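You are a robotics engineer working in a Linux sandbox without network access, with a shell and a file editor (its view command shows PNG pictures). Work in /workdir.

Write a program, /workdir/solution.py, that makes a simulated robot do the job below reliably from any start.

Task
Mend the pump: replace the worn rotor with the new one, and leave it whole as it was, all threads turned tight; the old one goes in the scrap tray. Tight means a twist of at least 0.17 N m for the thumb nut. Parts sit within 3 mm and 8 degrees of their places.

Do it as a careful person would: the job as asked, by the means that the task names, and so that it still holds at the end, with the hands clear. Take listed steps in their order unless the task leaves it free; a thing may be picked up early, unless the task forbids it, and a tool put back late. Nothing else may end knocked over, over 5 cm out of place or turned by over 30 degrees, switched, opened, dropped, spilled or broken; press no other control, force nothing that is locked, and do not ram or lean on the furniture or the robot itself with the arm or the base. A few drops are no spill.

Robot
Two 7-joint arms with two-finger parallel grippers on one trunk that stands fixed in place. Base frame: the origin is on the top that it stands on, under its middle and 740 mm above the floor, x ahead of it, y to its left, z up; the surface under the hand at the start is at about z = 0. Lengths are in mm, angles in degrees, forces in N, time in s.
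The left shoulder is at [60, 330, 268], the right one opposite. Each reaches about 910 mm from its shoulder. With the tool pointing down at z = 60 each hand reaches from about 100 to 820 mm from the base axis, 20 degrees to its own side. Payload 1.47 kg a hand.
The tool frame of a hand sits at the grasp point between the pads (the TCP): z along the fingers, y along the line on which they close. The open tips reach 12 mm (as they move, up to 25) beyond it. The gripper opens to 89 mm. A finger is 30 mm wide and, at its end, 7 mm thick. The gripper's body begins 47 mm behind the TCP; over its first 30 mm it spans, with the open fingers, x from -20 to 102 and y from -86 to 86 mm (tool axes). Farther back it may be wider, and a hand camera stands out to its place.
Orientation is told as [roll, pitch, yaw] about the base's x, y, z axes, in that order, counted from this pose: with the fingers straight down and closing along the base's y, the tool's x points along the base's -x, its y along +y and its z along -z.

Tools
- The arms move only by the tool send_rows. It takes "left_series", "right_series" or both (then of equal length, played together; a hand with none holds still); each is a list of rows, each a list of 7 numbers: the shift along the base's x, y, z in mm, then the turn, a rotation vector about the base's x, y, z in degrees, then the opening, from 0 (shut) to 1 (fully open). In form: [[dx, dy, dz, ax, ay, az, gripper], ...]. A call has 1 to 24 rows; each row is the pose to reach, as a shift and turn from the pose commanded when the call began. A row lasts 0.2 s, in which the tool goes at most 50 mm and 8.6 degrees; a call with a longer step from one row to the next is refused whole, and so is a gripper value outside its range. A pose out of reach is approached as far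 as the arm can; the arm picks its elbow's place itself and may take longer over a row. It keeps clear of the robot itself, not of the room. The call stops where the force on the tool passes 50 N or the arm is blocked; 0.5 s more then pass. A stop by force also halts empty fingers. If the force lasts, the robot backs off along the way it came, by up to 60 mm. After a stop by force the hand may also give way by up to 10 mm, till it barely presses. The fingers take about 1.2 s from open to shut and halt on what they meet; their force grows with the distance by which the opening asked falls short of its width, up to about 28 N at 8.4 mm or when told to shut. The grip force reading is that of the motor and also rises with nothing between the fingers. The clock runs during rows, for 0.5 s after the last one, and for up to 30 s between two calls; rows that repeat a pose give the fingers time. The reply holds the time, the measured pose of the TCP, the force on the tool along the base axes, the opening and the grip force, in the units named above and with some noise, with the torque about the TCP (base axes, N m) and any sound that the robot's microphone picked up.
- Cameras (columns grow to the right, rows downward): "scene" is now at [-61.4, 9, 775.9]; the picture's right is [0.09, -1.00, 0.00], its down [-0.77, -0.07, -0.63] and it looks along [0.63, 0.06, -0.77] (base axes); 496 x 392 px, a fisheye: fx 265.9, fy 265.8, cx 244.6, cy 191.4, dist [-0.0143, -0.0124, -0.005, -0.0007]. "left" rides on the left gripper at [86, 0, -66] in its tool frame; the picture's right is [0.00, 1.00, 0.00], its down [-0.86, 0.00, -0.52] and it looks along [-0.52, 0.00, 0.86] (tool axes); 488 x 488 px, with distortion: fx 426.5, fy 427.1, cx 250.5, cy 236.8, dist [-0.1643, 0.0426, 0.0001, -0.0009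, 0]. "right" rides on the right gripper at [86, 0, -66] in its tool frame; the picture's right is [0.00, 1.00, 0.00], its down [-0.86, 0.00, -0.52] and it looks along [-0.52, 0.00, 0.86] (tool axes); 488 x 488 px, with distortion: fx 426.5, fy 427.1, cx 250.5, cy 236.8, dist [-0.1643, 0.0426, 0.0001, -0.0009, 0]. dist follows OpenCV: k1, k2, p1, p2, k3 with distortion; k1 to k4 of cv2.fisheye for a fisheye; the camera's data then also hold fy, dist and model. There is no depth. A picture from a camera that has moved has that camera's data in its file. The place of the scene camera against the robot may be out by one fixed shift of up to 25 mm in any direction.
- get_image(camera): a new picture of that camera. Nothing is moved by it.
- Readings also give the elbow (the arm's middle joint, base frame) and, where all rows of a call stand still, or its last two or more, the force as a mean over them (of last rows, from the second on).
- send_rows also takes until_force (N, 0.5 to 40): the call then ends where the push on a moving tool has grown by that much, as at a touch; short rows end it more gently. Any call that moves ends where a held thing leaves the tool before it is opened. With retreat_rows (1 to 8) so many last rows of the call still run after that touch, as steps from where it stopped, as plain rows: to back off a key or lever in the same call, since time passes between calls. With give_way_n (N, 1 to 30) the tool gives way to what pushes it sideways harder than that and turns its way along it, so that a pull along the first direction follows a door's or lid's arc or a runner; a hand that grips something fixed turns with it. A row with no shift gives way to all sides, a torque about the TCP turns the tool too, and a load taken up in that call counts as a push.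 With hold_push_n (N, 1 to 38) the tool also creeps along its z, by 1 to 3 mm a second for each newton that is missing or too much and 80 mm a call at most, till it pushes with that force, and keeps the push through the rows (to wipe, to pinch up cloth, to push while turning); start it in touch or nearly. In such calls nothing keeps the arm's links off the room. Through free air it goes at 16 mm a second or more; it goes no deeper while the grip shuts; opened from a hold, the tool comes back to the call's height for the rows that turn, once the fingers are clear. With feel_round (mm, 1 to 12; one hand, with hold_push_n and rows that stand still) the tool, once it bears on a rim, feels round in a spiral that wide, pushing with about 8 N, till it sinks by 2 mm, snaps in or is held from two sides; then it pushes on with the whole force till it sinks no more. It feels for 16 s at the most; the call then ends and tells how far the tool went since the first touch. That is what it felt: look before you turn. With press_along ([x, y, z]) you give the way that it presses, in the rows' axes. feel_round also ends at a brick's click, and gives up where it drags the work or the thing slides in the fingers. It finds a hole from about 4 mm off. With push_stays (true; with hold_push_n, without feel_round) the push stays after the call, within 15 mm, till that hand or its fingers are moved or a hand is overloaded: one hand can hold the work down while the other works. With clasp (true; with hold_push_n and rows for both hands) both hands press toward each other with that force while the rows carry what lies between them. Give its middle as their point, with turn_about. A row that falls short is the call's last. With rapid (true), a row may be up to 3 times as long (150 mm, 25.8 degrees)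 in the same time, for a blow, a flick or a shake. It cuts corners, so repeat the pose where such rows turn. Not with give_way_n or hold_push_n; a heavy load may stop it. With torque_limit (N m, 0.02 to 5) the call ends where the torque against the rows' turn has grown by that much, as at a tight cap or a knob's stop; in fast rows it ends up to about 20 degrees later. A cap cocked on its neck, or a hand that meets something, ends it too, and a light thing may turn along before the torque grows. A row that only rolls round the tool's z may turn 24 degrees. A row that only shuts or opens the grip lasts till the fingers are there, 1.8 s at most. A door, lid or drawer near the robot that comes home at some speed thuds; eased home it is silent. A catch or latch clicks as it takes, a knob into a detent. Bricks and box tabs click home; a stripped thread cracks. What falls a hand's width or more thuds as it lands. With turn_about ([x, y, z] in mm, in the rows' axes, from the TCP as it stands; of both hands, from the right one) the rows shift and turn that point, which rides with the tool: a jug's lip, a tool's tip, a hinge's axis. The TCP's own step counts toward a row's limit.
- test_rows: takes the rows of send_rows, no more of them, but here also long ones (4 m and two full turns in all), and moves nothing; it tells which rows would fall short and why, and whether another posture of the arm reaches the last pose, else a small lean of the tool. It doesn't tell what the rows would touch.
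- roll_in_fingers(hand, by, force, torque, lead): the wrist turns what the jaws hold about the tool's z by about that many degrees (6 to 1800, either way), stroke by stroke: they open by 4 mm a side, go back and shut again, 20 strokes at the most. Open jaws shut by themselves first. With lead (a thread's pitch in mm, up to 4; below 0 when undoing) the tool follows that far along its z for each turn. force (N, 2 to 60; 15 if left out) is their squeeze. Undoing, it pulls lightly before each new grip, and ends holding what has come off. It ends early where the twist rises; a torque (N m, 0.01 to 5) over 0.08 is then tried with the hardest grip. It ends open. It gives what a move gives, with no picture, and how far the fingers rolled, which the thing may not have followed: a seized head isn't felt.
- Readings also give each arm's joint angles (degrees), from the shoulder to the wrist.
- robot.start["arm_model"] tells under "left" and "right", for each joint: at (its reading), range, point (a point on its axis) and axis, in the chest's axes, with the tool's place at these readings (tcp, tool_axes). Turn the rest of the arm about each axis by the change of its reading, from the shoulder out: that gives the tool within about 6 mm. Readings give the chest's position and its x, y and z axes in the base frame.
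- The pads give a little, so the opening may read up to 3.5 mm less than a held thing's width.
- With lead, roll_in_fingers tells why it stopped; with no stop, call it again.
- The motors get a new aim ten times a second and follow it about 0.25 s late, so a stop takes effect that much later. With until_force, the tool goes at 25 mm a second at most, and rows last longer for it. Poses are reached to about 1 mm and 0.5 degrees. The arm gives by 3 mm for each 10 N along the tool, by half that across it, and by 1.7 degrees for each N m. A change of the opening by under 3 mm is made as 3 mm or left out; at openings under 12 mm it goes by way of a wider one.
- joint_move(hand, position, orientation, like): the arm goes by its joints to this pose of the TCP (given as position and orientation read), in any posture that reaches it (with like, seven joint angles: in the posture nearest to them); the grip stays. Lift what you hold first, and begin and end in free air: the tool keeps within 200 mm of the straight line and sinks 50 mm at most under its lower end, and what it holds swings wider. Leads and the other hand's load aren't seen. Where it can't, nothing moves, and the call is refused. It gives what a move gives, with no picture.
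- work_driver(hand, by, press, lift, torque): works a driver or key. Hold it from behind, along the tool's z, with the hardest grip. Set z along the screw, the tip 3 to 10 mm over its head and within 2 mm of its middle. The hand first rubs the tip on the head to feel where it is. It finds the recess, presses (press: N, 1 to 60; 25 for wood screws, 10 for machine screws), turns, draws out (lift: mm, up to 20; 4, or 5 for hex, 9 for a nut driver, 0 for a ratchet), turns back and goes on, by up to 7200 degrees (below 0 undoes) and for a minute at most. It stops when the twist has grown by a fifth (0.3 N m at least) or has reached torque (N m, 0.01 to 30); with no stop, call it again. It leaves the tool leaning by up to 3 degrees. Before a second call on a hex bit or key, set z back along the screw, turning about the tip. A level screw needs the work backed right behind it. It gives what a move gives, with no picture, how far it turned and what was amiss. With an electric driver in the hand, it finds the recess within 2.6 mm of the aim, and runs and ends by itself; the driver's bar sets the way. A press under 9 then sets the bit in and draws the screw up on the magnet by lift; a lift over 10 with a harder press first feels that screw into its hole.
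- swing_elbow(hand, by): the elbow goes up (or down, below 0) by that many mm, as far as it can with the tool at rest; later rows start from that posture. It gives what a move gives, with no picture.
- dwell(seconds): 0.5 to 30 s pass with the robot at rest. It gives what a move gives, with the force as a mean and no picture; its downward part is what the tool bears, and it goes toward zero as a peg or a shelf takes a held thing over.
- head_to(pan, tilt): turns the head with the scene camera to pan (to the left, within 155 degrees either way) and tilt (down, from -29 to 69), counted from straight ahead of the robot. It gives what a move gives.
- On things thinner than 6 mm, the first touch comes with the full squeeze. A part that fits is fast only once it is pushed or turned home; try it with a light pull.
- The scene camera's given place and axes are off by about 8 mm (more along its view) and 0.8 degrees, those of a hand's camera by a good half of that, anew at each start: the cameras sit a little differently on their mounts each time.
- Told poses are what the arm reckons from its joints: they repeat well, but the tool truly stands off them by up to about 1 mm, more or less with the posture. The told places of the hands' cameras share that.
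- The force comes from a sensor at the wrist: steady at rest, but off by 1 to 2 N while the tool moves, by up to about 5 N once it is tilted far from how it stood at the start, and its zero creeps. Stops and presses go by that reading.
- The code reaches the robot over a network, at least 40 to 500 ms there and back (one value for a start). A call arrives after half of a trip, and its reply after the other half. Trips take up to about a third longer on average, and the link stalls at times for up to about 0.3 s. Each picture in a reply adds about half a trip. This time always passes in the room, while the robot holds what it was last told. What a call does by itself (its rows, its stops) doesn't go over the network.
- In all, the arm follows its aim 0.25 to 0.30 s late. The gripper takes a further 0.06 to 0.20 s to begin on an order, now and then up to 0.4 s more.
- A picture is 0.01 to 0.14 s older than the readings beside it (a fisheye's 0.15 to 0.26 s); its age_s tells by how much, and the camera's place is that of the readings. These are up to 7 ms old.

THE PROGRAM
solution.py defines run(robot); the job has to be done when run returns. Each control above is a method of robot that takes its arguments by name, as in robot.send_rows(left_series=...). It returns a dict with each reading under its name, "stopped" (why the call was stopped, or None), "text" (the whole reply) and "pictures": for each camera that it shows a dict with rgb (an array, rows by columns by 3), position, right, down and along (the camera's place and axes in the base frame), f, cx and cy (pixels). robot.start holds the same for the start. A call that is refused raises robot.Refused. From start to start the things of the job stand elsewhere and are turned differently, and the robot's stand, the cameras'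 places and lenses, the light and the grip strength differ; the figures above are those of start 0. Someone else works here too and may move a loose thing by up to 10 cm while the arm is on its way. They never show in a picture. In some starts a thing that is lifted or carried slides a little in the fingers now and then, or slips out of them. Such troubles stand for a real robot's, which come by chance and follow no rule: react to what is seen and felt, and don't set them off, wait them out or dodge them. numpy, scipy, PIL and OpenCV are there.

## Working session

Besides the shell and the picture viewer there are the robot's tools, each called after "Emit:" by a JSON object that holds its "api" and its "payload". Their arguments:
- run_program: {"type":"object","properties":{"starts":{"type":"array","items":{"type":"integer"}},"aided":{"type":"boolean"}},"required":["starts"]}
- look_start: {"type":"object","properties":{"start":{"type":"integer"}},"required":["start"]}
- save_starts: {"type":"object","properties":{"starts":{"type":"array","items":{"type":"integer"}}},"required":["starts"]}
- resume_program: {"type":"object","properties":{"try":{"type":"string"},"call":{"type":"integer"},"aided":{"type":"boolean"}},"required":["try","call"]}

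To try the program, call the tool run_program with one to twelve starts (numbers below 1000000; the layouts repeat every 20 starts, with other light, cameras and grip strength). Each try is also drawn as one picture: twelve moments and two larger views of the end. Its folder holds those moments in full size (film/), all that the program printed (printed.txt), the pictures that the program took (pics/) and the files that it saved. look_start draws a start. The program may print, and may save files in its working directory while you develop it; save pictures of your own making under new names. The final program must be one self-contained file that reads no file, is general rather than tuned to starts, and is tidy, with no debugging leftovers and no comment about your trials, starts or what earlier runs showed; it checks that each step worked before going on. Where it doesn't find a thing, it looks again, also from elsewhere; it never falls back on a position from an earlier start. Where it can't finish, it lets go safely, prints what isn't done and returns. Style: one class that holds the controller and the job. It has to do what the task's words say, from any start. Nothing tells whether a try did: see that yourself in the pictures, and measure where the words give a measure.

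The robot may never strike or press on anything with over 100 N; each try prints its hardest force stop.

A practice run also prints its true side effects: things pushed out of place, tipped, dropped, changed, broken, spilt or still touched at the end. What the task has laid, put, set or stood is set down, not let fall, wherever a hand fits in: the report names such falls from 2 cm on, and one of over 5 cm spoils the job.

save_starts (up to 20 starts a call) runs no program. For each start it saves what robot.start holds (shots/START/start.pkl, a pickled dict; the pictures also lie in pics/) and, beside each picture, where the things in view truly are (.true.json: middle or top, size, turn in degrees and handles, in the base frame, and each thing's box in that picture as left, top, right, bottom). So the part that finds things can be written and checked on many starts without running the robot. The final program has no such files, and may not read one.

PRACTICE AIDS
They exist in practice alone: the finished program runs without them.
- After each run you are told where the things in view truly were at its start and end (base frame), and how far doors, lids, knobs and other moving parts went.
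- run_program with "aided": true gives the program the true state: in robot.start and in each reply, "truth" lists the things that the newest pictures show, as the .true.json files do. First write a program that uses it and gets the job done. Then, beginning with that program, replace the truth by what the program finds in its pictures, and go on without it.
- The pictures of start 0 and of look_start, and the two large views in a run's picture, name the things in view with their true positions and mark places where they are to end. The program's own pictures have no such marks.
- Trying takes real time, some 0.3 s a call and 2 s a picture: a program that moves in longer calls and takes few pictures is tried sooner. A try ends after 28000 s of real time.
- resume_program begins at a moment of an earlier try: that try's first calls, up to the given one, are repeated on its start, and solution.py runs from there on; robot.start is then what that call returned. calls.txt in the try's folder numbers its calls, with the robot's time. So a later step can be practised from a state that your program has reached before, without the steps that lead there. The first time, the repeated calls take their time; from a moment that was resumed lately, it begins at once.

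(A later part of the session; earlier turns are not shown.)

```bash
cd /workdir; sed -n 1,480p dev/core.py
```

```text
"""Mends the pump: nuts and cover off, worn rotor to the tray, new rotor in, all back on.

Lengths are in mm, angles in degrees, and a pose is a 4 x 4 matrix in the base frame.
A part's own frame lies at the middle of its foot. A hand's frame lies at the TCP; with the
fingers down its z points up, the jaws close along its y and the camera is on its -x side.
"""
from contextlib import suppress

import cv2
import numpy as np
from numpy.linalg import inv, norm
from scipy.spatial import cKDTree
from scipy.spatial.transform import Rotation

SIDE = {'right': -1, 'left': 1}
SHOULDER = {'right': np.array([60, -330]), 'left': np.array([60, 330])}     # seen from above
REACH = (205, 670)      # distances from a shoulder that are reached with the fingers down
CROSSING = 170          # how far a hand works on the other hand's side
BENCH = (-30, -540), (660, 540)
SPAN = 89               # between the open pads
OPEN, LOOSE = 0.5, 0.4  # openings: to take a part, to go round a nut
CRUISE = 150            # TCP height at which an empty hand travels
LOOKOUT = 250           # TCP height for a wide view
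LOW = 42                # height at which a held part is carried over the bench
CALL_BUDGET = 1500
LIKELY, FOUND, SURE = 0.45, 0.56, 0.75      # shares of a part's outline that pictures bear out

STUD_Y = 52             # the studs stand this far to either side of the shaft
STUD_TOP = 92
ROTOR_Z, COVER_Z, NUT_Z, THREAD_Z = 56, 74, 79, 84      # heights of the parts' feet on the pump
TRAY_FLOOR = 4
THREAD_PITCH = 0.8
STROKE = 264            # wrist turn of one stroke on a nut
TIGHT = 0.21            # N m, with a margin for the sensor's noise

# half, base: half sizes and height of the broad lower piece; grip: TCP height over the foot;
# width: between the pads; period: the turn that leaves it the same; slack: how much too high it
# may seem on its seat; tilts: the ways in which it can come to rest
NUT = dict(kind='nut', half=(12.5, 12.5), base=19, height=19, grip=28.5, width=24.6, period=0,
           slack=2.2, tilts=(0, 40, 90))
COVER = dict(kind='cover', half=(39, 66), base=5, height=25, grip=33, width=28.2, period=180,
             slack=5, tilts=(0, 12, 40))
ROTOR = dict(kind='rotor', half=(23, 23), base=17, height=36, grip=45, width=17.9, period=90,
             slack=4, tilts=(0, 20, 40, 90, 127, 180))
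TRAY = dict(kind='tray', half=(50, 65), base=28, height=28, grip=90, width=0, period=180)
PARTS = {'right nut': NUT, 'left nut': NUT, 'cover': COVER, 'new rotor': ROTOR,
         'worn rotor': dict(ROTOR, kind='worn'), 'tray': TRAY}

# The gripper as boxes in the hand's frame: x from, x to, half width, z from, z to.
# The fingers' half widths count from their pads.
FINGERS = ((-15, 15, 7.5, -25, -10), (-15, 15, 14, -10, 8), (-16, 16, 32, 8, 47))
PALM = ((-102, 20, 62, 47, 75), (-102, 50, 55, 75, 130), (-60, 60, 60, 130, 300))


class PumpRepair:
    """The controller and the job."""

    def __init__(self, robot):
        self.robot = robot
        self.state = robot.start
        self.calls = 0
        self.aim = {}           # per hand: x, y, z, yaw (not wrapped), pitch, roll
        self.sent = {}          # per hand: the pose that the arm was last told
        self.grip = {hand: 1.0 for hand in SIDE}
        self.mount = {camera: np.eye(4) for camera in ('left', 'right', 'scene')}
        self.bias = {hand: np.zeros(3) for hand in SIDE}    # camera's reckoning less the arm's
        self.lens = {hand: inv(self.measured(hand)) @ self.told(self.state['pictures'][hand])
                     for hand in SIDE}                      # told camera pose in the hand's frame
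        self.pump = {}          # the pump's pose as each camera sees it
        self.first_view = None  # the scene camera's picture of the untouched bench
        self.where = {}         # last known pose of each part
        self.fitted = {'right nut', 'left nut', 'cover', 'worn rotor'}
        self.tall = np.zeros((0, 3))    # points on the leaflet and other things to keep off
        self.hand = None        # the hand at work; the other one is parked
        self.held = None        # name of the part in it
        self.hold = None        # that part's pose in the hand's frame
        self.gap = 0            # the opening with which it was taken
        for hand in SIDE:
            self.resync(hand, 0)

    # ---------------------------------------------------------------- geometry

    @staticmethod
    def pose(x=0, y=0, z=0, yaw=0, pitch=0, roll=0):
        pose = np.eye(4)
        pose[:3, :3] = Rotation.from_euler('xyz', [roll, pitch, yaw], degrees=True).as_matrix()
        pose[:3, 3] = x, y, z
        return pose

    @staticmethod
    def apply(pose, points):
        return points @ pose[:3, :3].T + pose[:3, 3]

    @staticmethod
    def near(points, xy, radius=330):
        return points[norm(points[:, :2] - xy, axis=1) < radius]

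    @staticmethod
    def heading(vector):
        return np.degrees(np.arctan2(vector[1], vector[0]))

    @staticmethod
    def yaw_of(pose):
        return np.degrees(np.arctan2(-pose[0, 1], pose[1, 1]))

    @staticmethod
    def tilt_of(pose):
        return np.degrees(np.arccos(np.clip(pose[2, 2], -1, 1)))

    @staticmethod
    def wrap(angle, near=0, period=360):
        return near + (angle - near + period / 2) % period - period / 2

    @staticmethod
    def solid(*rings, at=(0, 0), flat=(0, 0), corners=40):
        """Corners of a convex body of (radius, height) rings; flat draws them out to rounded boxes."""
        angle = (np.arange(corners) + 0.5) * 2 * np.pi / corners
        circle = np.c_[np.cos(angle), np.sin(angle)]
        return np.vstack([np.insert(at + radius * circle + np.sign(circle) * flat, 2, z, axis=1)
                          for radius, z in rings])

    @staticmethod
    def box(half_x, half_y, low, high):
        return np.array([[x, y, z] for x in (-half_x, half_x) for y in (-half_y, half_y)
                         for z in (low, high)], float)

    def shape(self, kind):
        """A thing as convex bodies: name -> (corners, colour channel, sign, bodies hiding it).

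        The sign tells whether the channel is higher inside the outline than outside it.
        A body without a channel only hides others.
        """
        solid, box = self.solid, self.box
        nut = solid((12.26, 4.15), (12.26, 15.4), (9.18, 19))
        if kind == 'nut':
            return {'nut': (nut, 'light', -1, ('collar',)),
                    'collar': (solid((7.3, 0), (7.3, 4.15)), 'light', -1, ('nut',))}
        if kind == 'tray':
            return {'tray': (solid((11, 0.5), (12, 27.5), flat=(38, 53)), 'red', 1, ())}
        if kind == 'cover':
            holes = {f'hole at {y}': (solid((2.75, 5), at=(0, y)), 'haze', -1, ('neck',))
                     for y in (-STUD_Y, STUD_Y)}
            return {'plate': (box(38.6, 65.8, 0, 5), 'haze', 1, ('neck',)),
                    'neck': (solid((14, 5), (14, 25)), None, 0, ()),
                    'knob': (solid((13.7, 20.8), (11.6, 25)), 'haze', 1, ()), **holes}
        if kind in ('rotor', 'worn'):
            tint = ('blue', -1) if kind == 'rotor' else ('brown', 1)
            pins = {f'pin at {at}': (solid((1.85, 16.3), at=at, corners=12), 'blue', 1, ('stem',))
                    for at in ((17.5, 0), (0, 17.5), (-17.5, 0), (0, -17.5))}
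            return {'stem': (solid((8.93, 16.3), (8.93, 33.3), (7.6, 36)), *tint, ('disc', 'foot')),
                    'disc': (solid((21.8, 14.3), (21.8, 16.3)), *tint, ('stem', 'foot')),
                    'foot': (solid((21.8, 0), (21.8, 2)), *tint, ('stem', 'disc')), **pins}
        nuts = {name: (nut + self.seat_of(name)[:3, 3], 'light', -1, ())
                for name in ('right nut', 'left nut') if name in self.fitted}
        return {'plate': (box(59.3, 99.65, 0, 3), 'blue', 1, ('body', 'head', *nuts)),
                'rim': (solid((31.7, COVER_Z)), 'light', -1, ('knob', *nuts)),
                'body': (box(48, 74, 2, 56), None, 0, ()),
                'head': (box(40, 67, 54, NUT_Z), None, 0, ()),
                'knob': (solid((14, NUT_Z), (14, 99)), None, 0, ()), **nuts}

    def bulk(self, name):
        """All the corners of a part."""
        return np.vstack([body[0] for body in self.shape(PARTS[name]['kind']).values()])

    def middle(self, name, pose):
        return self.apply(pose, np.array([0, 0, PARTS[name]['height'] / 2]))

    def seat_of(self, name):
        """Where a part belongs, in the pump's frame."""
        if PARTS[name] is NUT:
            return self.pose(0, SIDE[name.split()[0]] * STUD_Y, NUT_Z)
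        return self.pose(z=COVER_Z if name == 'cover' else ROTOR_Z)

    # ------------------------------------------------------------------ vision

    def told(self, picture):
        """The pose that is given for a picture's camera."""
        pose = self.pose(*picture['position'])
        axes = np.array([picture['right'], picture['down'], picture['along']]).T
        pose[:3, :3] = Rotation.from_matrix(axes).as_matrix()
        return pose

    def take(self, camera):
        """A new picture, with colours relative to the bench's wood and the fingers masked.

        A hand's camera tells its place more finely than the arm does, so the hand goes by it.
        """
        view = dict(self.call('get_image', camera=camera)['pictures'][camera])
        view['told'] = self.told(view)
        view['eye'] = inv(view['told'] @ self.mount[camera])
        rgb = cv2.GaussianBlur(view['rgb'].astype(np.float32), (0, 0), 0.8) + 1
        r, g, b = cv2.split(rgb)
        wood = (r > 1.12 * g) & (r < 1.55 * g) & (b > 0.45 * g) & (b < 0.82 * g) & (g > 40)
        tone = np.median(rgb[wood], axis=0) if wood.sum() > 500 else (150, 112, 72)
        view['colour'] = rgb / np.float32(tone)
        r, g, b = cv2.split(view['colour'])
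        view.update(light=(r + 2 * g + b) / 4, blue=b - g, red=r - g, free=np.ones_like(g))
        view['brown'] = -2 * abs(np.log(r / g / 1.22)) - 0.4 * g    # likeness to the worn rotor
        view['haze'] = ((b - r) / g                                 # likeness to the clear cover
                        - np.hypot(1.33 * np.log(b / g / 1.41), 1.05 * np.log(g / 1.1)))
        if camera in SIDE:
            self.bias[camera] = np.zeros(3)
            view['arm'] = self.measured(camera)
            view['hand'] = self.sent[camera] = view['told'] @ inv(self.lens[camera])
            self.bias[camera] = view['hand'][:3, 3] - view['arm'][:3, 3]
            for finger in self.fingers(self.state[camera + '_width']):
                self.blank(view, self.apply(view['hand'], finger))
        return view

    def blank(self, view, corners):
        """Masks the part of a picture that a convex body covers."""
        pixels = self.project(view, self.apply(view['eye'], corners))
        cv2.fillConvexPoly(view['free'], cv2.convexHull(np.int32(pixels)), 0)

    def fingers(self, width):
        """Boxes round the two fingers, in the hand's frame."""
        tip = -np.interp(width, [13, 31, 44, 67, 89], [25.2, 24.7, 23.5, 19.3, 12])
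        return [self.box(15.5, thick / 2 + 0.6, tip + low, tip + 65)
                + [0, side * (width + thick) / 2, 0]
                for side in (-1, 1) for thick, low in ((7, -0.6), (14, 15), (36, 36))]

    @staticmethod
    def project(view, points):
        """Pixels of points that are given in the camera's frame."""
        depth = np.maximum(points[..., 2], 1)
        x, y, k = points[..., 0] / depth, points[..., 1] / depth, view['dist']
        r2 = x * x + y * y
        if view['model'] == 'fisheye':
            r = np.sqrt(r2) + 1e-9
            angle = np.arctan(r)
            scale = angle * np.polyval([k[3], k[2], k[1], k[0], 1], angle * angle) / r
            x, y = x * scale, y * scale
        else:
            scale = 1 + r2 * (k[0] + r2 * (k[1] + r2 * k[4])) + 2 * (k[3] * x + k[2] * y)
            x, y = x * scale + k[3] * r2, y * scale + k[2] * r2
        return np.stack([x * view['f'] + view['cx'], y * view['fy'] + view['cy']], -1).clip(-5000, 5000)

    @staticmethod
    def sample(image, pixels):
        """The image's values at a 2-D array of pixels; zero outside of it."""
        return cv2.remap(image, np.float32(pixels), None, cv2.INTER_LINEAR)

    def overhead(self, view, z, low, high, cell):
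        """The picture laid on a level plane: the cells' places and a mask for each colour."""
        places = np.moveaxis(np.mgrid[low[0]:high[0]:cell, low[1]:high[1]:cell], 0, -1)
        pixels = self.project(view, self.apply(view['eye'], np.insert(places, 2, z, axis=2)))
        seen = self.sample(view['free'], pixels) > 0.99
        r, g, b = cv2.split(self.sample(view['colour'], pixels) + 1e-6)
        warm, cool, light = r / g, b / g, (r + 2 * g + b) / 4
        masks = {'wood': (abs(warm - 1) < 0.14) & (abs(cool - 1) < 0.2),
                 'tray': warm > 1.6,
                 'rotor': (cool < 0.62) & (warm < 1.3) & (light > 0.3),
                 'worn': (light < 0.75) & (warm > 1.05) & (warm < 1.6),
                 'cover': (cool > 1.13) & (cool < 2) & (light > 0.6),
                 'nut': (light < np.clip(1.5 * cool - 1, 0.55, 0.9)) & (warm < 1.05)
                        & (cool > 1) & (cool < 2.6)}
        masks['other'] = ~masks['wood']
        blue = cv2.blur(np.float32((cool > 2.4 * warm) & seen), (int(220 / cell),) * 2)
        masks['pump'] = masks['other'] & (blue > 0.015)
        return places, {name: np.float32(mask & seen) for name, mask in masks.items()}

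    def patches(self, view, kind, low, high, count=3):
        """Places where a patch of the thing's colour and size stands out, the best first."""
        z, inner, outer = {'pump': (35, 80, 125), 'tray': (14, 55, 90), 'cover': (5, 45, 85),
                           'rotor': (14, 20, 34), 'worn': (14, 20, 34), 'nut': (12, 11, 22)}[kind]
        cell = max(2, inner / 12)
        places, masks = self.overhead(view, z, low, high, cell)
        reach = int(1.25 * outer / cell)
        distance = cell * norm(np.mgrid[-reach:reach + 1, -reach:reach + 1], axis=0)
        disc, ring = distance < inner, (distance > outer) & (distance < 1.25 * outer)

        def mean(mask, kernel):
            return cv2.filter2D(mask, -1, kernel / kernel.sum(), borderType=cv2.BORDER_CONSTANT)

        score = mean(masks[kind], disc) * (1 - 0.8 * mean(masks['other'], ring))
        found = []
        while len(found) < count and score.max() > 0.1:
            place = places[np.unravel_index(score.argmax(), score.shape)]
            distance = norm(places - place, axis=2)
            found.append(places[(distance < inner) & (score > 0.9 * score.max())].mean(0))
            score[distance < 2.3 * inner] = 0
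        return found

    def outline(self, view, pose, shape):
        """The visible outline of a shape whose pose is given in the camera's frame.

        Per body: its points, their pixels and outward normals, its channel and its sign.
        """
        hulls = {}
        for name, (corners, *_) in shape.items():
            points = self.apply(pose, corners)
            flat = view['f'] * points[:, :2] / np.maximum(points[:, 2:], 1)
            order = cv2.convexHull(np.float32(flat), returnPoints=False).ravel()
            sides = np.roll(flat[order], -1, axis=0) - flat[order]
            hulls[name] = corners[order], flat[order], sides, norm(sides, axis=1) + 1e-9
        outline = []
        for name, (_, channel, sign, hiders) in shape.items():
            if channel is None:
                continue
            corners, flat, sides, lengths = hulls[name]
            ends = np.cumsum(lengths)
            along = np.linspace(0, ends[-1], int(np.clip(ends[-1] / 4, 20, 160)), endpoint=False)
            side = np.searchsorted(ends, along)
            share = (1 - (ends[side] - along) / lengths[side])[:, None]
            edge = (np.roll(corners, -1, axis=0) - corners)[side]
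            points = corners[side] + share * edge
            pixels = self.project(view, self.apply(pose, points))
            tangent = self.project(view, self.apply(pose, points + 0.01 * edge)) - pixels
            normals = tangent[:, ::-1] * [1, -1] / (norm(tangent, axis=1, keepdims=True) + 1e-12)
            across = pixels[:, None] + np.array([[-3], [3]]) * normals[:, None]
            shown = self.sample(view['free'], across).min(1) > 0.99
            own = flat[side] + share * sides[side]
            for hider in hiders:
                _, starts, walls, spans = hulls[hider]
                outward = walls[:, ::-1] * [1, -1] / spans[:, None]
                shown &= ((own[:, None] - starts) * outward).sum(2).max(1) > 3
            if shown.any():
                outline.append((points[shown], pixels[shown], normals[shown], channel, sign))
        return outline

    def search(self, views, shape, poses, radius, step):
        """These poses, each shifted within a level square to where it fits best; the best first."""
        shifts = np.mgrid[-radius:radius + 0.1:step, -radius:radius + 0.1:step, 0:1].reshape(3, -1).T
        found = []
        for pose in poses:
            score = np.zeros(len(shifts))
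            for view in views:
                seen_as, moved = view['eye'] @ pose, shifts @ view['eye'][:3, :3].T
                gap = max(2.0, 0.7 * step * view['f'] / max(seen_as[2, 3], 50))
                for points, _, normals, channel, sign in self.outline(view, seen_as, shape):
                    skip = 1 + len(points) // 40
                    pixels = self.project(view, self.apply(seen_as, points[::skip]) + moved[:, None])
                    inside, outside = (self.sample(view[channel], pixels + way * gap * normals[::skip])
                                       for way in (-1, 1))
                    contrast = np.clip(sign * (inside - outside), -0.2, 0.2)
                    score += skip * (contrast * self.sample(view['free'], pixels)).sum(1)
            found.append((score.max(), self.pose(*shifts[score.argmax()]) @ pose))
        return [pose for _, pose in sorted(found, key=lambda item: -item[0])]

    def edges(self, view, pixels, normals, channel, sign, reach):
        """The picture's edges next to an outline, and a weight for each."""
        steps = np.arange(-reach - 1.5, reach + 1.6, 0.5)
        across = pixels[:, None] + steps[:, None] * normals[:, None]
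        tangent = (normals[:, ::-1] * [-1, 1])[:, None]
        profile = sum(self.sample(view[channel], across + way * tangent) for way in (-1, 0, 1)) / 3
        slope = np.maximum(sign * (profile[:, :-4] - profile[:, 4:]), 0)
        before, here, after = slope[:, :-2], slope[:, 1:-1], slope[:, 2:]
        peaks = here * ((here >= before) & (here >= after))
        steps = steps[3:-3]
        best = np.arange(len(pixels)), (peaks * np.exp(-0.5 * (steps / reach) ** 2)).argmax(1)
        bend = np.minimum(before[best] - 2 * here[best] + after[best], -1e-6)
        offset = steps[best[1]] + np.clip(0.25 * (before[best] - after[best]) / bend, -0.5, 0.5)
        return pixels + offset[:, None] * normals, np.clip((peaks[best] - 0.03) / 0.1, 0, 1)

    def fit(self, views, shape, poses, spread, start=None, reaches=(8, 5, 3, 3, 2)):
        """Fits a shape to the edges in some views.

        poses(values) gives its pose in each camera's frame; spread tells how far each value
        may stray from zero. Returns the values and the share of the outline that is borne out.
        """
        prior = 1 / np.square(spread)
        values = np.zeros(len(spread)) if start is None else np.array(start, float)
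        for reach in reaches:
            pieces = [(index, points, normals,
                       *self.edges(views[index], pixels, normals, channel, sign, reach))
                      for index, pose in enumerate(poses(values))
                      for points, pixels, normals, channel, sign
                      in self.outline(views[index], pose, shape)]
            if not pieces:
                return values, 0

            def misses(trial):
                placed = poses(trial)
                return np.concatenate([
                    ((self.project(views[i], self.apply(placed[i], points)) - edges) * normals).sum(1)
                    for i, points, normals, edges, _ in pieces])

            strength = np.concatenate([piece[-1] for piece in pieces])
            miss = misses(values)
            slopes = np.array([(misses(values + nudge) - miss) / 0.01
                               for nudge in 0.01 * np.eye(len(values))])
            change = np.zeros(len(values))
            for scale in np.geomspace(reach + 1, max(2, reach / 3), 8):
                weights = strength / (1 + ((miss + change @ slopes) / scale) ** 2) ** 2
                change = -np.linalg.solve((slopes * weights) @ slopes.T + np.diag(prior),
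                                          slopes @ (weights * miss) + prior * values)
            values = values + change
        return values, np.mean((abs(miss + change @ slopes) < 1.2) & (strength > 0.3))

    def match(self, view, kind, guess, radius=9, step=1.5, period=0):
        """The pose of an upright thing near a guess, and how well the picture bears it out."""
        shape = self.shape(kind)
        turns = np.arange(-period / 2, period / 2, 3) if period else [0]
        guesses = [guess @ self.pose(yaw=turn) for turn in turns]
        pose = self.search([view], shape, guesses, radius, step)[0]
        values, quality = self.fit(
            [view], shape, lambda v: [view['eye'] @ pose @ self.pose(v[0], v[1], 0, v[2])],
            (10, 10, 10 if period else 0.01))
        pose = pose @ self.pose(values[0], values[1], 0, values[2])
        return pose, quality * self.exposure(view, shape, pose)

    def exposure(self, view, shape, pose):
        """1 where most of a shape lies in the picture's free part, less where it does not."""
        corners = self.apply(view['eye'] @ pose, next(iter(shape.values()))[0])
        return min(1, self.sample(view['free'], self.project(view, corners)[None]).mean() / 0.7)

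    def examine(self, views, name, xy, levels, radius):
        """The pose of a part that may lie in any way near a place, and how well it is borne out."""
        part, corners = PARTS[name], self.bulk(name)
        shape = {body: rest for body, rest in self.shape(part['kind']).items() if 'pin' not in body}
        middle, found = self.pose(z=part['height'] / 2), []
        for tilt in part['tilts']:
            attitudes = [self.pose(yaw=way, pitch=tilt) @ self.pose(yaw=spin - way) @ inv(middle)
                         for way in range(0, 360, 30 if tilt % 180 else 360)
                         for spin in range(0, 180, 12 if part is COVER else 180)]
            poses = [self.pose(*xy, level - self.apply(attitude, corners)[:, 2].min()) @ attitude
                     for attitude in attitudes for level in levels]
            for pose in self.search(views, shape, poses, radius, 4 if part is COVER else 3)[:6]:
                def placed(values):
                    return pose @ middle @ self.pose(*values) @ inv(middle)

                values, quality = self.fit(
                    views, shape, lambda v: [view['eye'] @ placed(v) for view in views],
                    (5, 5, 5, 10 if part is COVER else 0.01, 10, 10), reaches=(14, 10, 8, 5, 3, 3, 2))
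                shown = np.mean([self.exposure(view, shape, placed(values)) for view in views])
                found.append((placed(values), quality * shown))
        return max(found, key=lambda item: item[1])

    def shows_hole(self, view, pose):
        """Whether a nut that seems to stand at this pose has its threaded hole uppermost."""
        circles = np.array([self.solid((radius, NUT['height'])) for radius in (1, 5)])
        pixels = self.project(view, self.apply(view['eye'] @ pose, circles))
        hole, face = self.sample(view['light'], pixels).mean(1)
        return hole < 0.6 * face

    # ------------------------------------------------------------------ motion

    def call(self, control, **arguments):
        self.calls += 1
        if self.calls == CALL_BUDGET:
            raise RuntimeError('there have been too many attempts')
        reply = getattr(self.robot, control)(**arguments)
        if 'left_position' in reply:
            self.state = reply
        return reply

    def reading(self, name):
        return self.state[f'{self.hand}_{name}']

    def measured(self, hand):
        roll, pitch, yaw = self.state[hand + '_orientation']
        return self.pose(*self.state[hand + '_position'] + self.bias[hand], yaw, pitch, roll)

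    def resync(self, hand, near_yaw):
        """Takes the measured pose as the commanded one."""
        pose = self.sent[hand] = self.measured(hand)
        roll, pitch, yaw = self.state[hand + '_orientation']
        self.aim[hand] = np.array([*pose[:3, 3], self.wrap(yaw, near_yaw),
                                   *(lean if abs(lean) > 1.5 else 0 for lean in (pitch, roll))])

    def row(self, aim):
        hand = self.hand
        turn = self.pose(*aim)[:3, :3] @ self.sent[hand][:3, :3].T
        turn = Rotation.from_matrix(turn).as_rotvec(degrees=True)
        swing = aim[3] - self.aim[hand][3]
        if abs(swing) > 90 and swing * turn[2] < 0:
            turn *= 1 - 360 / norm(turn)
        return [*map(float, aim[:3] - self.sent[hand][:3, 3]), *map(float, turn), self.grip[hand]]

    def follow(self, corners, grip=None, step=35, turn=8, **limit):
        """Sets the fingers, then moves through some aims. False if that was stopped."""
        hand, rows, path = self.hand, [], []
        if grip not in (None, self.grip[hand]):
            self.grip[hand] = grip
            rows.append([0, 0, 0, 0, 0, 0, grip])
        for start, end in zip([self.aim[hand], *corners], corners):
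            way = end - start
            rolls = abs(way[3]) > 8 + 24 * norm(way[:3]) and not start[4:].any() and not end[4:].any()
            count = np.ceil(max(norm(way[:3]) / step, norm(way[3:]) / (23.9 if rolls else turn)) - 1e-6)
            if count:
```

```bash
cd /workdir; sed -n 480,900p dev/core.py
```

```text
            if count:
                path += list(np.linspace(start, end, int(count) + 1))
        while rows or path:
            leg, path = [self.aim[hand], *path[:23]], path[23:]
            rows += [self.row(aim) for aim in leg[1:]]
            reply = self.call('send_rows', **{hand + '_series': rows}, **limit)
            stopped, rows, way = reply['stopped'], [], leg[-1] - leg[0]
            miss = inv(self.pose(*leg[-1])) @ self.measured(hand)
            if stopped and 'until_force' in limit and "row's line" in stopped:
                reached = self.measured(hand)[:3, 3] - leg[0][:3]
                self.aim[hand] = leg[0] + way * (reached @ way[:3]) / (way[:3] @ way[:3])
                self.sent[hand] = self.pose(*self.aim[hand])
            elif stopped or norm(miss[:3, 3]) > 5 or norm(miss[:3, :3] - np.eye(3)) > 0.08:
                self.resync(hand, (leg[0][3] + leg[-1][3]) / 2)
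                stopped = True
            elif len(leg) > 1:
                self.aim[hand], self.sent[hand] = leg[-1], self.pose(*leg[-1])
                if 'out of reach' in reply['text']:
                    self.sent[hand] = self.measured(hand)
            self.check_hold()
            if stopped:
                return False
        return True

    def move(self, xy=None, z=None, yaw=None, **options):
        """Moves in a straight line. False if that was stopped."""
        goal = self.aim[self.hand].copy()
        for index, value in ((slice(0, 2), xy), (2, z), (3, yaw)):
            if value is not None:
                goal[index] = value
        return self.follow([goal], **options)

    def lower(self, z, force=6, step=5):
        """Goes down to a height. False if something was touched on the way."""
        return self.move(z=z, step=step, until_force=force)

    def go(self, *goal, **options):
        """A straight move through free air, which has to arrive."""
        if not self.move(*goal, **options):
            raise RuntimeError(f'the {self.hand} hand did not get through')

    def route(self, start, end):
        """Corners of a path that is straight from above, and rises where things are in the way."""
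        line = np.linspace(start, end, 2 + int(abs(end - start)[[0, 1, 3, 4]].max() / 8))
        if self.held:
            line[:, 2] = LOW - min(self.underside(start[4]), self.underside(end[4]))
        else:
            line[:, 2] = np.maximum(line[:, 2], CRUISE)
        needs = self.headroom(line)
        blocked = np.flatnonzero(needs > line[:, 2])
        if not len(blocked):
            return [line[0], line[-1]]
        first, last, high = blocked[0] - 1, blocked[-1] + 1, line.copy()
        high[:, 2] = needs.max()
        return [*((line[0], line[first], high[first]) if first >= 0 else high[:1]),
                *((high[last], line[last], line[-1]) if last < len(line) else high[-1:])]

    def detour(self, start, end):
        """The aims after start on a way to end that does not cut close by the shoulder."""
        line, shoulder = np.linspace(start, end, 9), SHOULDER[self.hand]
        radii = norm(line[:, :2] - shoulder, axis=1)
        if radii.min() > min(REACH[0], radii[0], radii[-1]) - 5:
            return [end]
        bearing = (self.bearing(start) + self.bearing(end)) / 2
        line[4, :2] = shoulder + 300 * self.pose(yaw=bearing)[:2, 0]
        return [line[4], end]

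    def travel(self, xy, yaw, pitch=0, z=0, grip=None, strict=True):
        """Goes over a place, to the height given or the least one that is safe on the way.

        A held part is turned where it is low over the bench.
        """
        start, end = self.aim[self.hand], np.array([*xy, z, yaw, pitch, 0])
        stations = [start, end]
        if self.held and abs(yaw - start[3]) > 30:
            veer = self.bearing(xy) - self.bearing(start[:2])
            if self.foot() < LOW + 5 and not start[4]:
                stations.insert(1, np.r_[start[:3], yaw - veer, 0, 0])
            else:
                stations.insert(1, np.r_[end[:3], start[3] + veer, 0, 0])
        stations[1:] = [aim for leg in zip(stations, stations[1:]) for aim in self.detour(*leg)]
        corners = [aim for leg in zip(stations, stations[1:]) for aim in self.route(*leg)]
        if not self.follow(corners, grip) and strict:
            raise RuntimeError(f'the {self.hand} hand did not get through')

    def park(self, hand):
        """Takes a hand out to its side, in a posture that leaves the wrist free to turn."""
        self.hand = hand
        place = np.array([260, SIDE[hand] * 500, 320])
        yaw = self.bearing(place[:2]) + SIDE[hand] * 45
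        self.move(z=max(200, self.aim[hand][2]))
        self.follow(self.detour(self.aim[hand], np.r_[place, self.aim[hand][3], 0, 0]), grip=1.0)
        try:
            self.call('joint_move', hand=hand, position=place.tolist(), orientation=[0, 0, float(yaw)],
                      like=[-25, -35, 0, 125, 0, 90, -135])
            self.aim[hand] = np.array([*place, yaw, 0, 0])
            self.sent[hand] = self.pose(*self.aim[hand])
        except self.robot.Refused:
            self.move(yaw=yaw)
        if norm(self.measured(hand)[:3, 3] - place) > 3:
            self.resync(hand, yaw)
        self.hand = None

    def use(self, hand):
        if self.hand not in (None, hand):
            self.park(self.hand)
        self.hand = hand

    def unwind(self):
        """Parks the working hand if its elbow has wandered round toward the first joint's end."""
        if self.hand and abs(self.reading('joint angles')[0]) > 100:
            self.park(self.hand)

    # ---------------------------------------------------------------- planning

    def bearing(self, xy):
        """The direction from the working arm's shoulder to a place."""
        return self.heading(xy[:2] - SHOULDER[self.hand])

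    @staticmethod
    def spare_reach(hand, xy):
        """How far inside the area where a hand works with the fingers down these places lie."""
        own, other = (norm(xy - SHOULDER[hand] * [1, way], axis=-1) for way in (1, -1))
        return np.min([own - REACH[0], other - REACH[0] - 10, REACH[1] - own,
                       CROSSING + SIDE[hand] * xy[..., 1]], axis=0)

    def goal_of(self, name):
        return (self.where['tray'] if name == 'worn rotor' else self.pump['right'])[:2, 3]

    def hand_for(self, name, xy):
        """The hand that reaches a part's place and, if it can, its goal; else the right one."""
        return max(SIDE, key=lambda hand: [min(0, self.spare_reach(hand, place))
                                           for place in (xy, self.goal_of(name))])

    def obstacles(self, *ignored):
        """Points on all that the gripper and what it holds have to keep off.

        Things are made of blocks: a pose, half sizes and a height. One with equal sizes is round.
        """
        pump = self.pump['right']
        blocks = [(pump, (60, 100), 4), (pump, (49, 75), 56), (pump, (46, 67), COVER_Z)]
        blocks += [(pump @ self.pose(y=side * STUD_Y), (4, 4), STUD_TOP) for side in (-1, 1)]
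        if 'robot' not in ignored:
            blocks += [(self.pose(*xy), (60, 60), 350) for xy in SHOULDER.values()]
            blocks += [(np.eye(4), (49, 49), 85), (self.pose(25), (48, 24), 102),   # the head's post
                       (np.eye(4), (24, 24), 350)]
        for name in set(self.where) - set(ignored):
            pose, part = self.where[name], PARTS[name]
            blocks.append((pose, part['half'], part['base']))
            blocks.append((pose, [part['width'] / 2] * 2, part['height']))
        points = [self.tall]
        for pose, half, height in blocks:
            grid = np.meshgrid(*(np.linspace(-h, h, int(h / 4) + 2) for h in half),
                               np.linspace(0, height, 4))
            grid = np.reshape(grid, (3, -1))
            if half[0] == half[1]:
                grid[:2] *= np.minimum(1, half[0] / (norm(grid[:2], axis=0) + 1e-9))
            points.append(self.apply(pose, grid.T))
        return np.vstack(points)

    @staticmethod
    def gripper(opening=OPEN * SPAN):
        """The boxes that hold the gripper, by their lowest and highest corners."""
        boxes = np.vstack([np.add(FINGERS, [0, 0, opening / 2, 0, 0]), PALM])
        return zip(boxes[:, [0, 2, 3]] * [1, -1, 1], boxes[:, [1, 2, 4]])

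    def clearance(self, pose, points, opening=OPEN * SPAN):
        """The least distance between the gripper at a pose and some points."""
        points = self.apply(inv(pose), points)
        return min(norm(points - points.clip(low, high), axis=1).min(initial=99)
                   for low, high in self.gripper(opening))

    def underside(self, pitch):
        """The height over the TCP of the lowest point of the held part and the fingers."""
        corners = np.vstack([self.apply(self.hold, self.bulk(self.held)), self.box(15, 0, -25, 0)])
        return self.apply(self.pose(pitch=pitch), corners)[:, 2].min()

    def headroom(self, aims):
        """For each aim, the least TCP height at which gripper and load pass over all things."""
        bodies = [(self.box(1, 1, -1, 1) * (high - low) / 2 + (high + low) / 2, 8)
                  for low, high in self.gripper()]
        if self.held:
            bodies.append((self.apply(self.hold, self.bulk(self.held)), 20))
        points, heights = self.obstacles(self.held, 'robot'), []
        for x, y, _, yaw, pitch, _ in aims:
            local = self.apply(inv(self.pose(x, y, 0, yaw)), self.near(points, (x, y)))
            needs = []
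            for corners, gap in bodies:
                corners = self.apply(self.pose(pitch=pitch), corners)
                low, high = corners.min(0), corners.max(0)
                below = np.all((local[:, :2] > low[:2] - gap) & (local[:, :2] < high[:2] + gap), axis=1)
                needs.append(local[below, 2].max(initial=0) - low[2] + 7)
            heights.append(max(needs))
        return np.array(heights)

    def yaws(self, xy, square, turns):
        """Those of the yaws square + turn that the wrist can take at a place, by their turns.

        Each comes with its distance from the wrist's easiest one.
        """
        side, bearing = SIDE[self.hand], self.bearing(xy)
        swings = {turn: side * (square + turn - bearing) % 360 for turn in turns}
        return [(turn, bearing + side * swing, abs(swing - 55))
                for turn, swing in swings.items() if 20 <= swing <= 340]

    def stances(self, xy, z, points, square=0, costs=None, pitch=0):
        """The hand's yaws at a place and the room that each leaves it, the best first.

        costs tells by which turns they may differ from square, and how much less each is liked.
        """
        costs = costs or self.squarely(NUT)
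        points = self.near(points, xy, 330 if pitch else 170)
        options = []
        for turn, yaw, strain in self.yaws(xy, square, costs):
            room = self.clearance(self.pose(*xy, z, yaw, pitch), points)
            options.append((costs[turn] + 0.03 * strain - min(room, 22), yaw, room))
        return [option[1:] for option in sorted(options)]

    def stance(self, *place, **options):
        return self.stances(*place, **options)[0][0]

    @staticmethod
    def squarely(part):
        """Costs that favour taking a part square to its sides."""
        return {turn: 9 * bool(turn % (part['period'] or 15)) for turn in range(0, 360, 15)}

    def reachable(self, aims):
        """The first of some aims that the arm can take from above, and leave again."""
        for aim in aims[:40]:
            over = np.r_[aim[:2], max(CRUISE, aim[2] + 80), aim[3:]]
            path = *np.linspace(self.aim[self.hand], over, 16)[1:], (over + aim) / 2, aim
            rows = [self.row(step) for step in path]
            if 'fall short' not in self.call('test_rows', **{self.hand + '_series': rows})['text']:
                return aim
        raise RuntimeError(f'the {self.hand} hand does not get there')

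    def free_spot(self, name):
        """A clear place nearby, from where a hand can take the part on to its goal, and a yaw."""
        part, pump, aim = PARTS[name], self.pump[self.hand], self.aim[self.hand]
        points = self.obstacles(name)
        spots = np.mgrid[130:560:12, -450:450:12].reshape(2, -1).T
        gap = cKDTree(points[:, :2]).query(spots)[0]
        spots = spots[gap > max(50, norm(part['half']) + 18)]
        spots = spots[self.spare_reach(self.hand, spots) > 15]
        spare = np.max([self.spare_reach(hand, spots)
                        + 10 * min(0, self.spare_reach(hand, self.goal_of(name))) for hand in SIDE], 0)
        cost = (norm(spots - aim[:2], axis=1) + 0.5 * np.maximum(spots[:, 0] - pump[0, 3], 0)
                + 1.5 * np.maximum(100 - spare, 0) + 1.5 * np.maximum(180 - norm(spots, axis=1), 0))
        for spot in spots[np.argsort(cost)][:300]:
            yaw, room = self.stances(spot, part['grip'], points, aim[3], self.squarely(part))[0]
            if room > 20:
                return spot, yaw
        raise RuntimeError(f'there is no free place for the {name}')

    @staticmethod
    def righting(axis):
        """The pitch that best rights a part with this axis in the hand's frame, and the tilt left."""
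        lean = np.degrees(np.arctan2(axis[0], axis[2]))
        pitch = np.clip(-lean, -30, 45)
        return pitch, abs(lean + pitch)

    def awkward_grasps(self, name, pose):
        """Aims that take a part which lies askew or is hard to get at, the best first, and an opening.

        A knob or stem is taken about along its axis; a nut, or a rotor that lies, from any side.
        """
        part, axis = PARTS[name], pose[:3, 2]
        by_waist = part is not COVER and self.tilt_of(pose) > 60
        by_stem = part is not NUT and not by_waist
        handle = self.apply(pose, np.array([0, 0, 10 if by_waist else part['grip'] - 17]))
        opening = 12 + (2 * part['half'][0] if by_waist else part['width'])
        floor = self.apply(pose, self.bulk(name))[:, 2].min()
        points = self.near(self.obstacles(name), handle[:2])
        tips, options = self.box(15, opening / 2 + 7, -25, -25), []
        for _, yaw, strain in self.yaws(handle, self.heading(axis), range(0, 360, 15)):
            for pitch in range(-30, 61, 10):
                turn = self.pose(yaw=yaw, pitch=pitch)
                seen = axis @ turn[:3, :3]
                skew = np.degrees(np.arcsin(abs(seen[1])))
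                if 20 < skew < 70 or by_stem and (skew > 11 or seen[2] < 0.85):
                    continue
                stretch = max(0, 20 - self.spare_reach(self.hand, handle[:2] + 250 * turn[:2, 2]))
                cost = (0.2 * max(self.righting(seen)[1], 10) + 0.3 * skew + 0.2 * stretch
                        + 20 * by_stem * (1 - seen[2]) + 0.02 * abs(pitch) + 0.005 * strain)
                for aside, depth in ((x, z) for x in (0, -5, 5, -9, 9) for z in (17, 20, 22)):
                    tcp = handle + turn[:3, :3] @ (aside, 0, depth)
                    corners = self.apply(turn, tips) + tcp
                    over_base = self.apply(inv(pose), corners)[:, 2].min() - part['base']
                    if corners[:, 2].min() < floor + 1.5 or by_stem and over_base < 1.5:
                        continue
                    room = self.clearance(self.pose(*tcp, yaw, pitch), points, opening)
                    if room > 1:
                        options.append((cost + 0.1 * abs(aside) + 0.3 * depth - 2 * min(room, 6),
                                        *tcp, yaw, pitch, 0))
        best = {}
        for option in sorted(options):
            best.setdefault(option[4:6], np.array(option[1:]))
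        return list(best.values()), opening

    # ----------------------------------------------------------------- looking

    def survey(self):
        """A picture of the whole bench, with both hands out of the way."""
        if self.hand:
            self.park(self.hand)
        view = self.take('scene')
        if 'right' in self.pump:
            view['eye'] = view['eye'] @ self.pump['scene'] @ inv(self.pump['right'])
        return view

    def find_pump(self):
        for pan, tilt in ((0, 62), (20, 50), (-20, 50)):
            self.call('head_to', pan=pan, tilt=tilt)
            view = self.survey()
            found = [self.match(view, 'pump', self.pose(*place), 21, 3, 180)
                     for place in self.patches(view, 'pump', *BENCH)]
            pose, quality = max(found, key=lambda item: item[1], default=(None, 0))
            if quality > 0.52:
                self.pump['scene'] = self.pose(*pose[:2, 3], 0, self.wrap(self.yaw_of(pose), 0, 180))
                return view
        raise RuntimeError('the pump is not in sight')

    def calibrate(self, hand):
        """Views the pump from all round, to find it and how the camera sits on the hand."""
        self.use(hand)
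        guess = self.pump.get('right', self.pump['scene'])
        self.go(guess[:2, 3], 235, self.bearing(guess[:2, 3]) + SIDE[hand] * 55)
        views = [self.take(hand)]
        guess, _ = self.match(views[0], 'pump', guess, 57, 3, 12)
        shape, values = self.shape('pump'), np.zeros(9)

        def placed(v):
            return guess @ self.pose(v[6], v[7], 0, v[8])

        def poses(v):
            return [inv(view['told'] @ self.pose(*v[:6])) @ placed(v) for view in views]

        for y, swing, z in ((-45, 45, 150), (0, 135, 160), (45, 225, 150), (0, 315, 160)):
            xy = self.apply(placed(values), np.array([0, y, 0]))[:2]
            self.go(xy, z, self.bearing(xy) + SIDE[hand] * swing)
            views.append(self.take(hand))
            values, quality = self.fit(views, shape, poses, (8, 8, 8, 1, 1, 1, 10, 10, 3), values,
                                       (28, 20, 14, 8, 5, 3, 2))
        if quality < 0.55:
            raise RuntimeError(f'the {hand} camera does not find the pump')
        self.mount[hand], self.pump[hand] = self.pose(*values[:6]), placed(values)
        lens = np.mean([inv(view['arm']) @ view['told'] for view in views[1:]], axis=0)
        lens[:3, :3] = Rotation.from_matrix(lens[:3, :3]).as_matrix()
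        self.lens[hand] = lens

    def map_bench(self, view):
        """Notes the large things on the bench, such as the leaflet, as obstacles."""
        cell = 4
        places, masks = self.overhead(view, 0, (0, -680), (800, 680), cell)
        pixels = self.project(view, self.apply(view['eye'], np.insert(places, 2, 0, axis=2)))
        shadow = np.zeros_like(view['free'])
        pump = np.vstack([self.box(70, 110, 0, 3), self.box(48, 75, 0, 100)])
        corners = self.project(view, self.apply(view['eye'] @ self.pump['right'], pump))
        cv2.fillConvexPoly(shadow, cv2.convexHull(np.int32(corners)), 1)
        own_arms = (places[..., 0] < 290) & (abs(places[..., 1]) > 230)
        large = masks['other'] * (self.sample(shadow, pixels) < 0.5) * ~own_arms
        large *= 1 - cv2.dilate(masks['tray'], np.ones((5, 5)))
        large = cv2.morphologyEx(np.uint8(large), cv2.MORPH_OPEN, np.ones((15, 15), np.uint8))
        depth = cell * cv2.distanceTransform(large, cv2.DIST_L2, 3)
        points = np.dstack([places, np.minimum(20 + 4 * depth, 280)])[::2, ::2]
        self.tall = points[large[::2, ::2] > 0]

    def prepare(self):
        for hand in SIDE:
            self.park(hand)
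        view = self.first_view = self.find_pump()
        for hand in ('left', 'right'):
            self.calibrate(hand)
        view['eye'] = view['eye'] @ self.pump['scene'] @ inv(self.pump['right'])
        self.map_bench(view)
        self.where = {name: self.pump['right'] @ self.seat_of(name) for name in self.fitted}
        for name in ('tray', 'new rotor'):
            for place in self.patches(view, PARTS[name]['kind'], *BENCH, count=1):
                self.where[name] = self.pose(*place)

    def look(self, name, xy, height=CRUISE, anew=False):
        """A picture of a place, or one more from another side. A nut's twin is masked in it.

        A place close to a shoulder or the post is seen from farther out, facing inward.
        """
        part, square = PARTS[name], self.yaw_of(self.where.get(name, np.eye(4)))
        self.use(self.hand_for(name, xy))
        side, spread, costs = SIDE[self.hand], 120, self.squarely(part)
        close = {turn: abs(turn) / 4 for turn in range(-45, 46, 15)}
        for centre, radius in ((SHOULDER[self.hand], REACH[0] - 20), (np.zeros(2), 140)):
            if norm(xy - centre) < radius:
                outward = self.heading(xy - centre)
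                xy = centre + radius * self.pose(yaw=outward)[:2, 0]
                square, spread, costs = outward + side * 135, 45, close
        if anew:
            square, costs = self.aim[self.hand][3] + side * spread, close
        z = part['grip'] if height == CRUISE else height - 60
        self.travel(xy, self.stance(xy, z, self.obstacles(name), square, costs), z=height,
                    grip=OPEN if height == CRUISE else 1.0, strict=False)
        view = self.take(self.hand)
        for other, pose in self.where.items():
            if other != name and PARTS[other] is part:
                self.blank(view, self.apply(pose, self.solid((14, 2), (14, 20))))
        return view

    def likely_places(self, name):
        """Where to look for a part: where it was, on the pump, and wherever its colour is seen.

        In the scene camera's picture, what has changed since the beginning comes first.
        """
        kind, pump = PARTS[name]['kind'], self.pump['right'][:2, 3]

        def around(xy):
            return self.patches(self.look(name, xy, LOOKOUT), kind, xy - 220, xy + 220)

        if name in self.where:
            yield self.where[name][:2, 3]
            yield from around(self.where[name][:2, 3])
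        yield pump
        view = self.survey()
        change = abs(view['colour'] - self.first_view['colour']).max(2)
```

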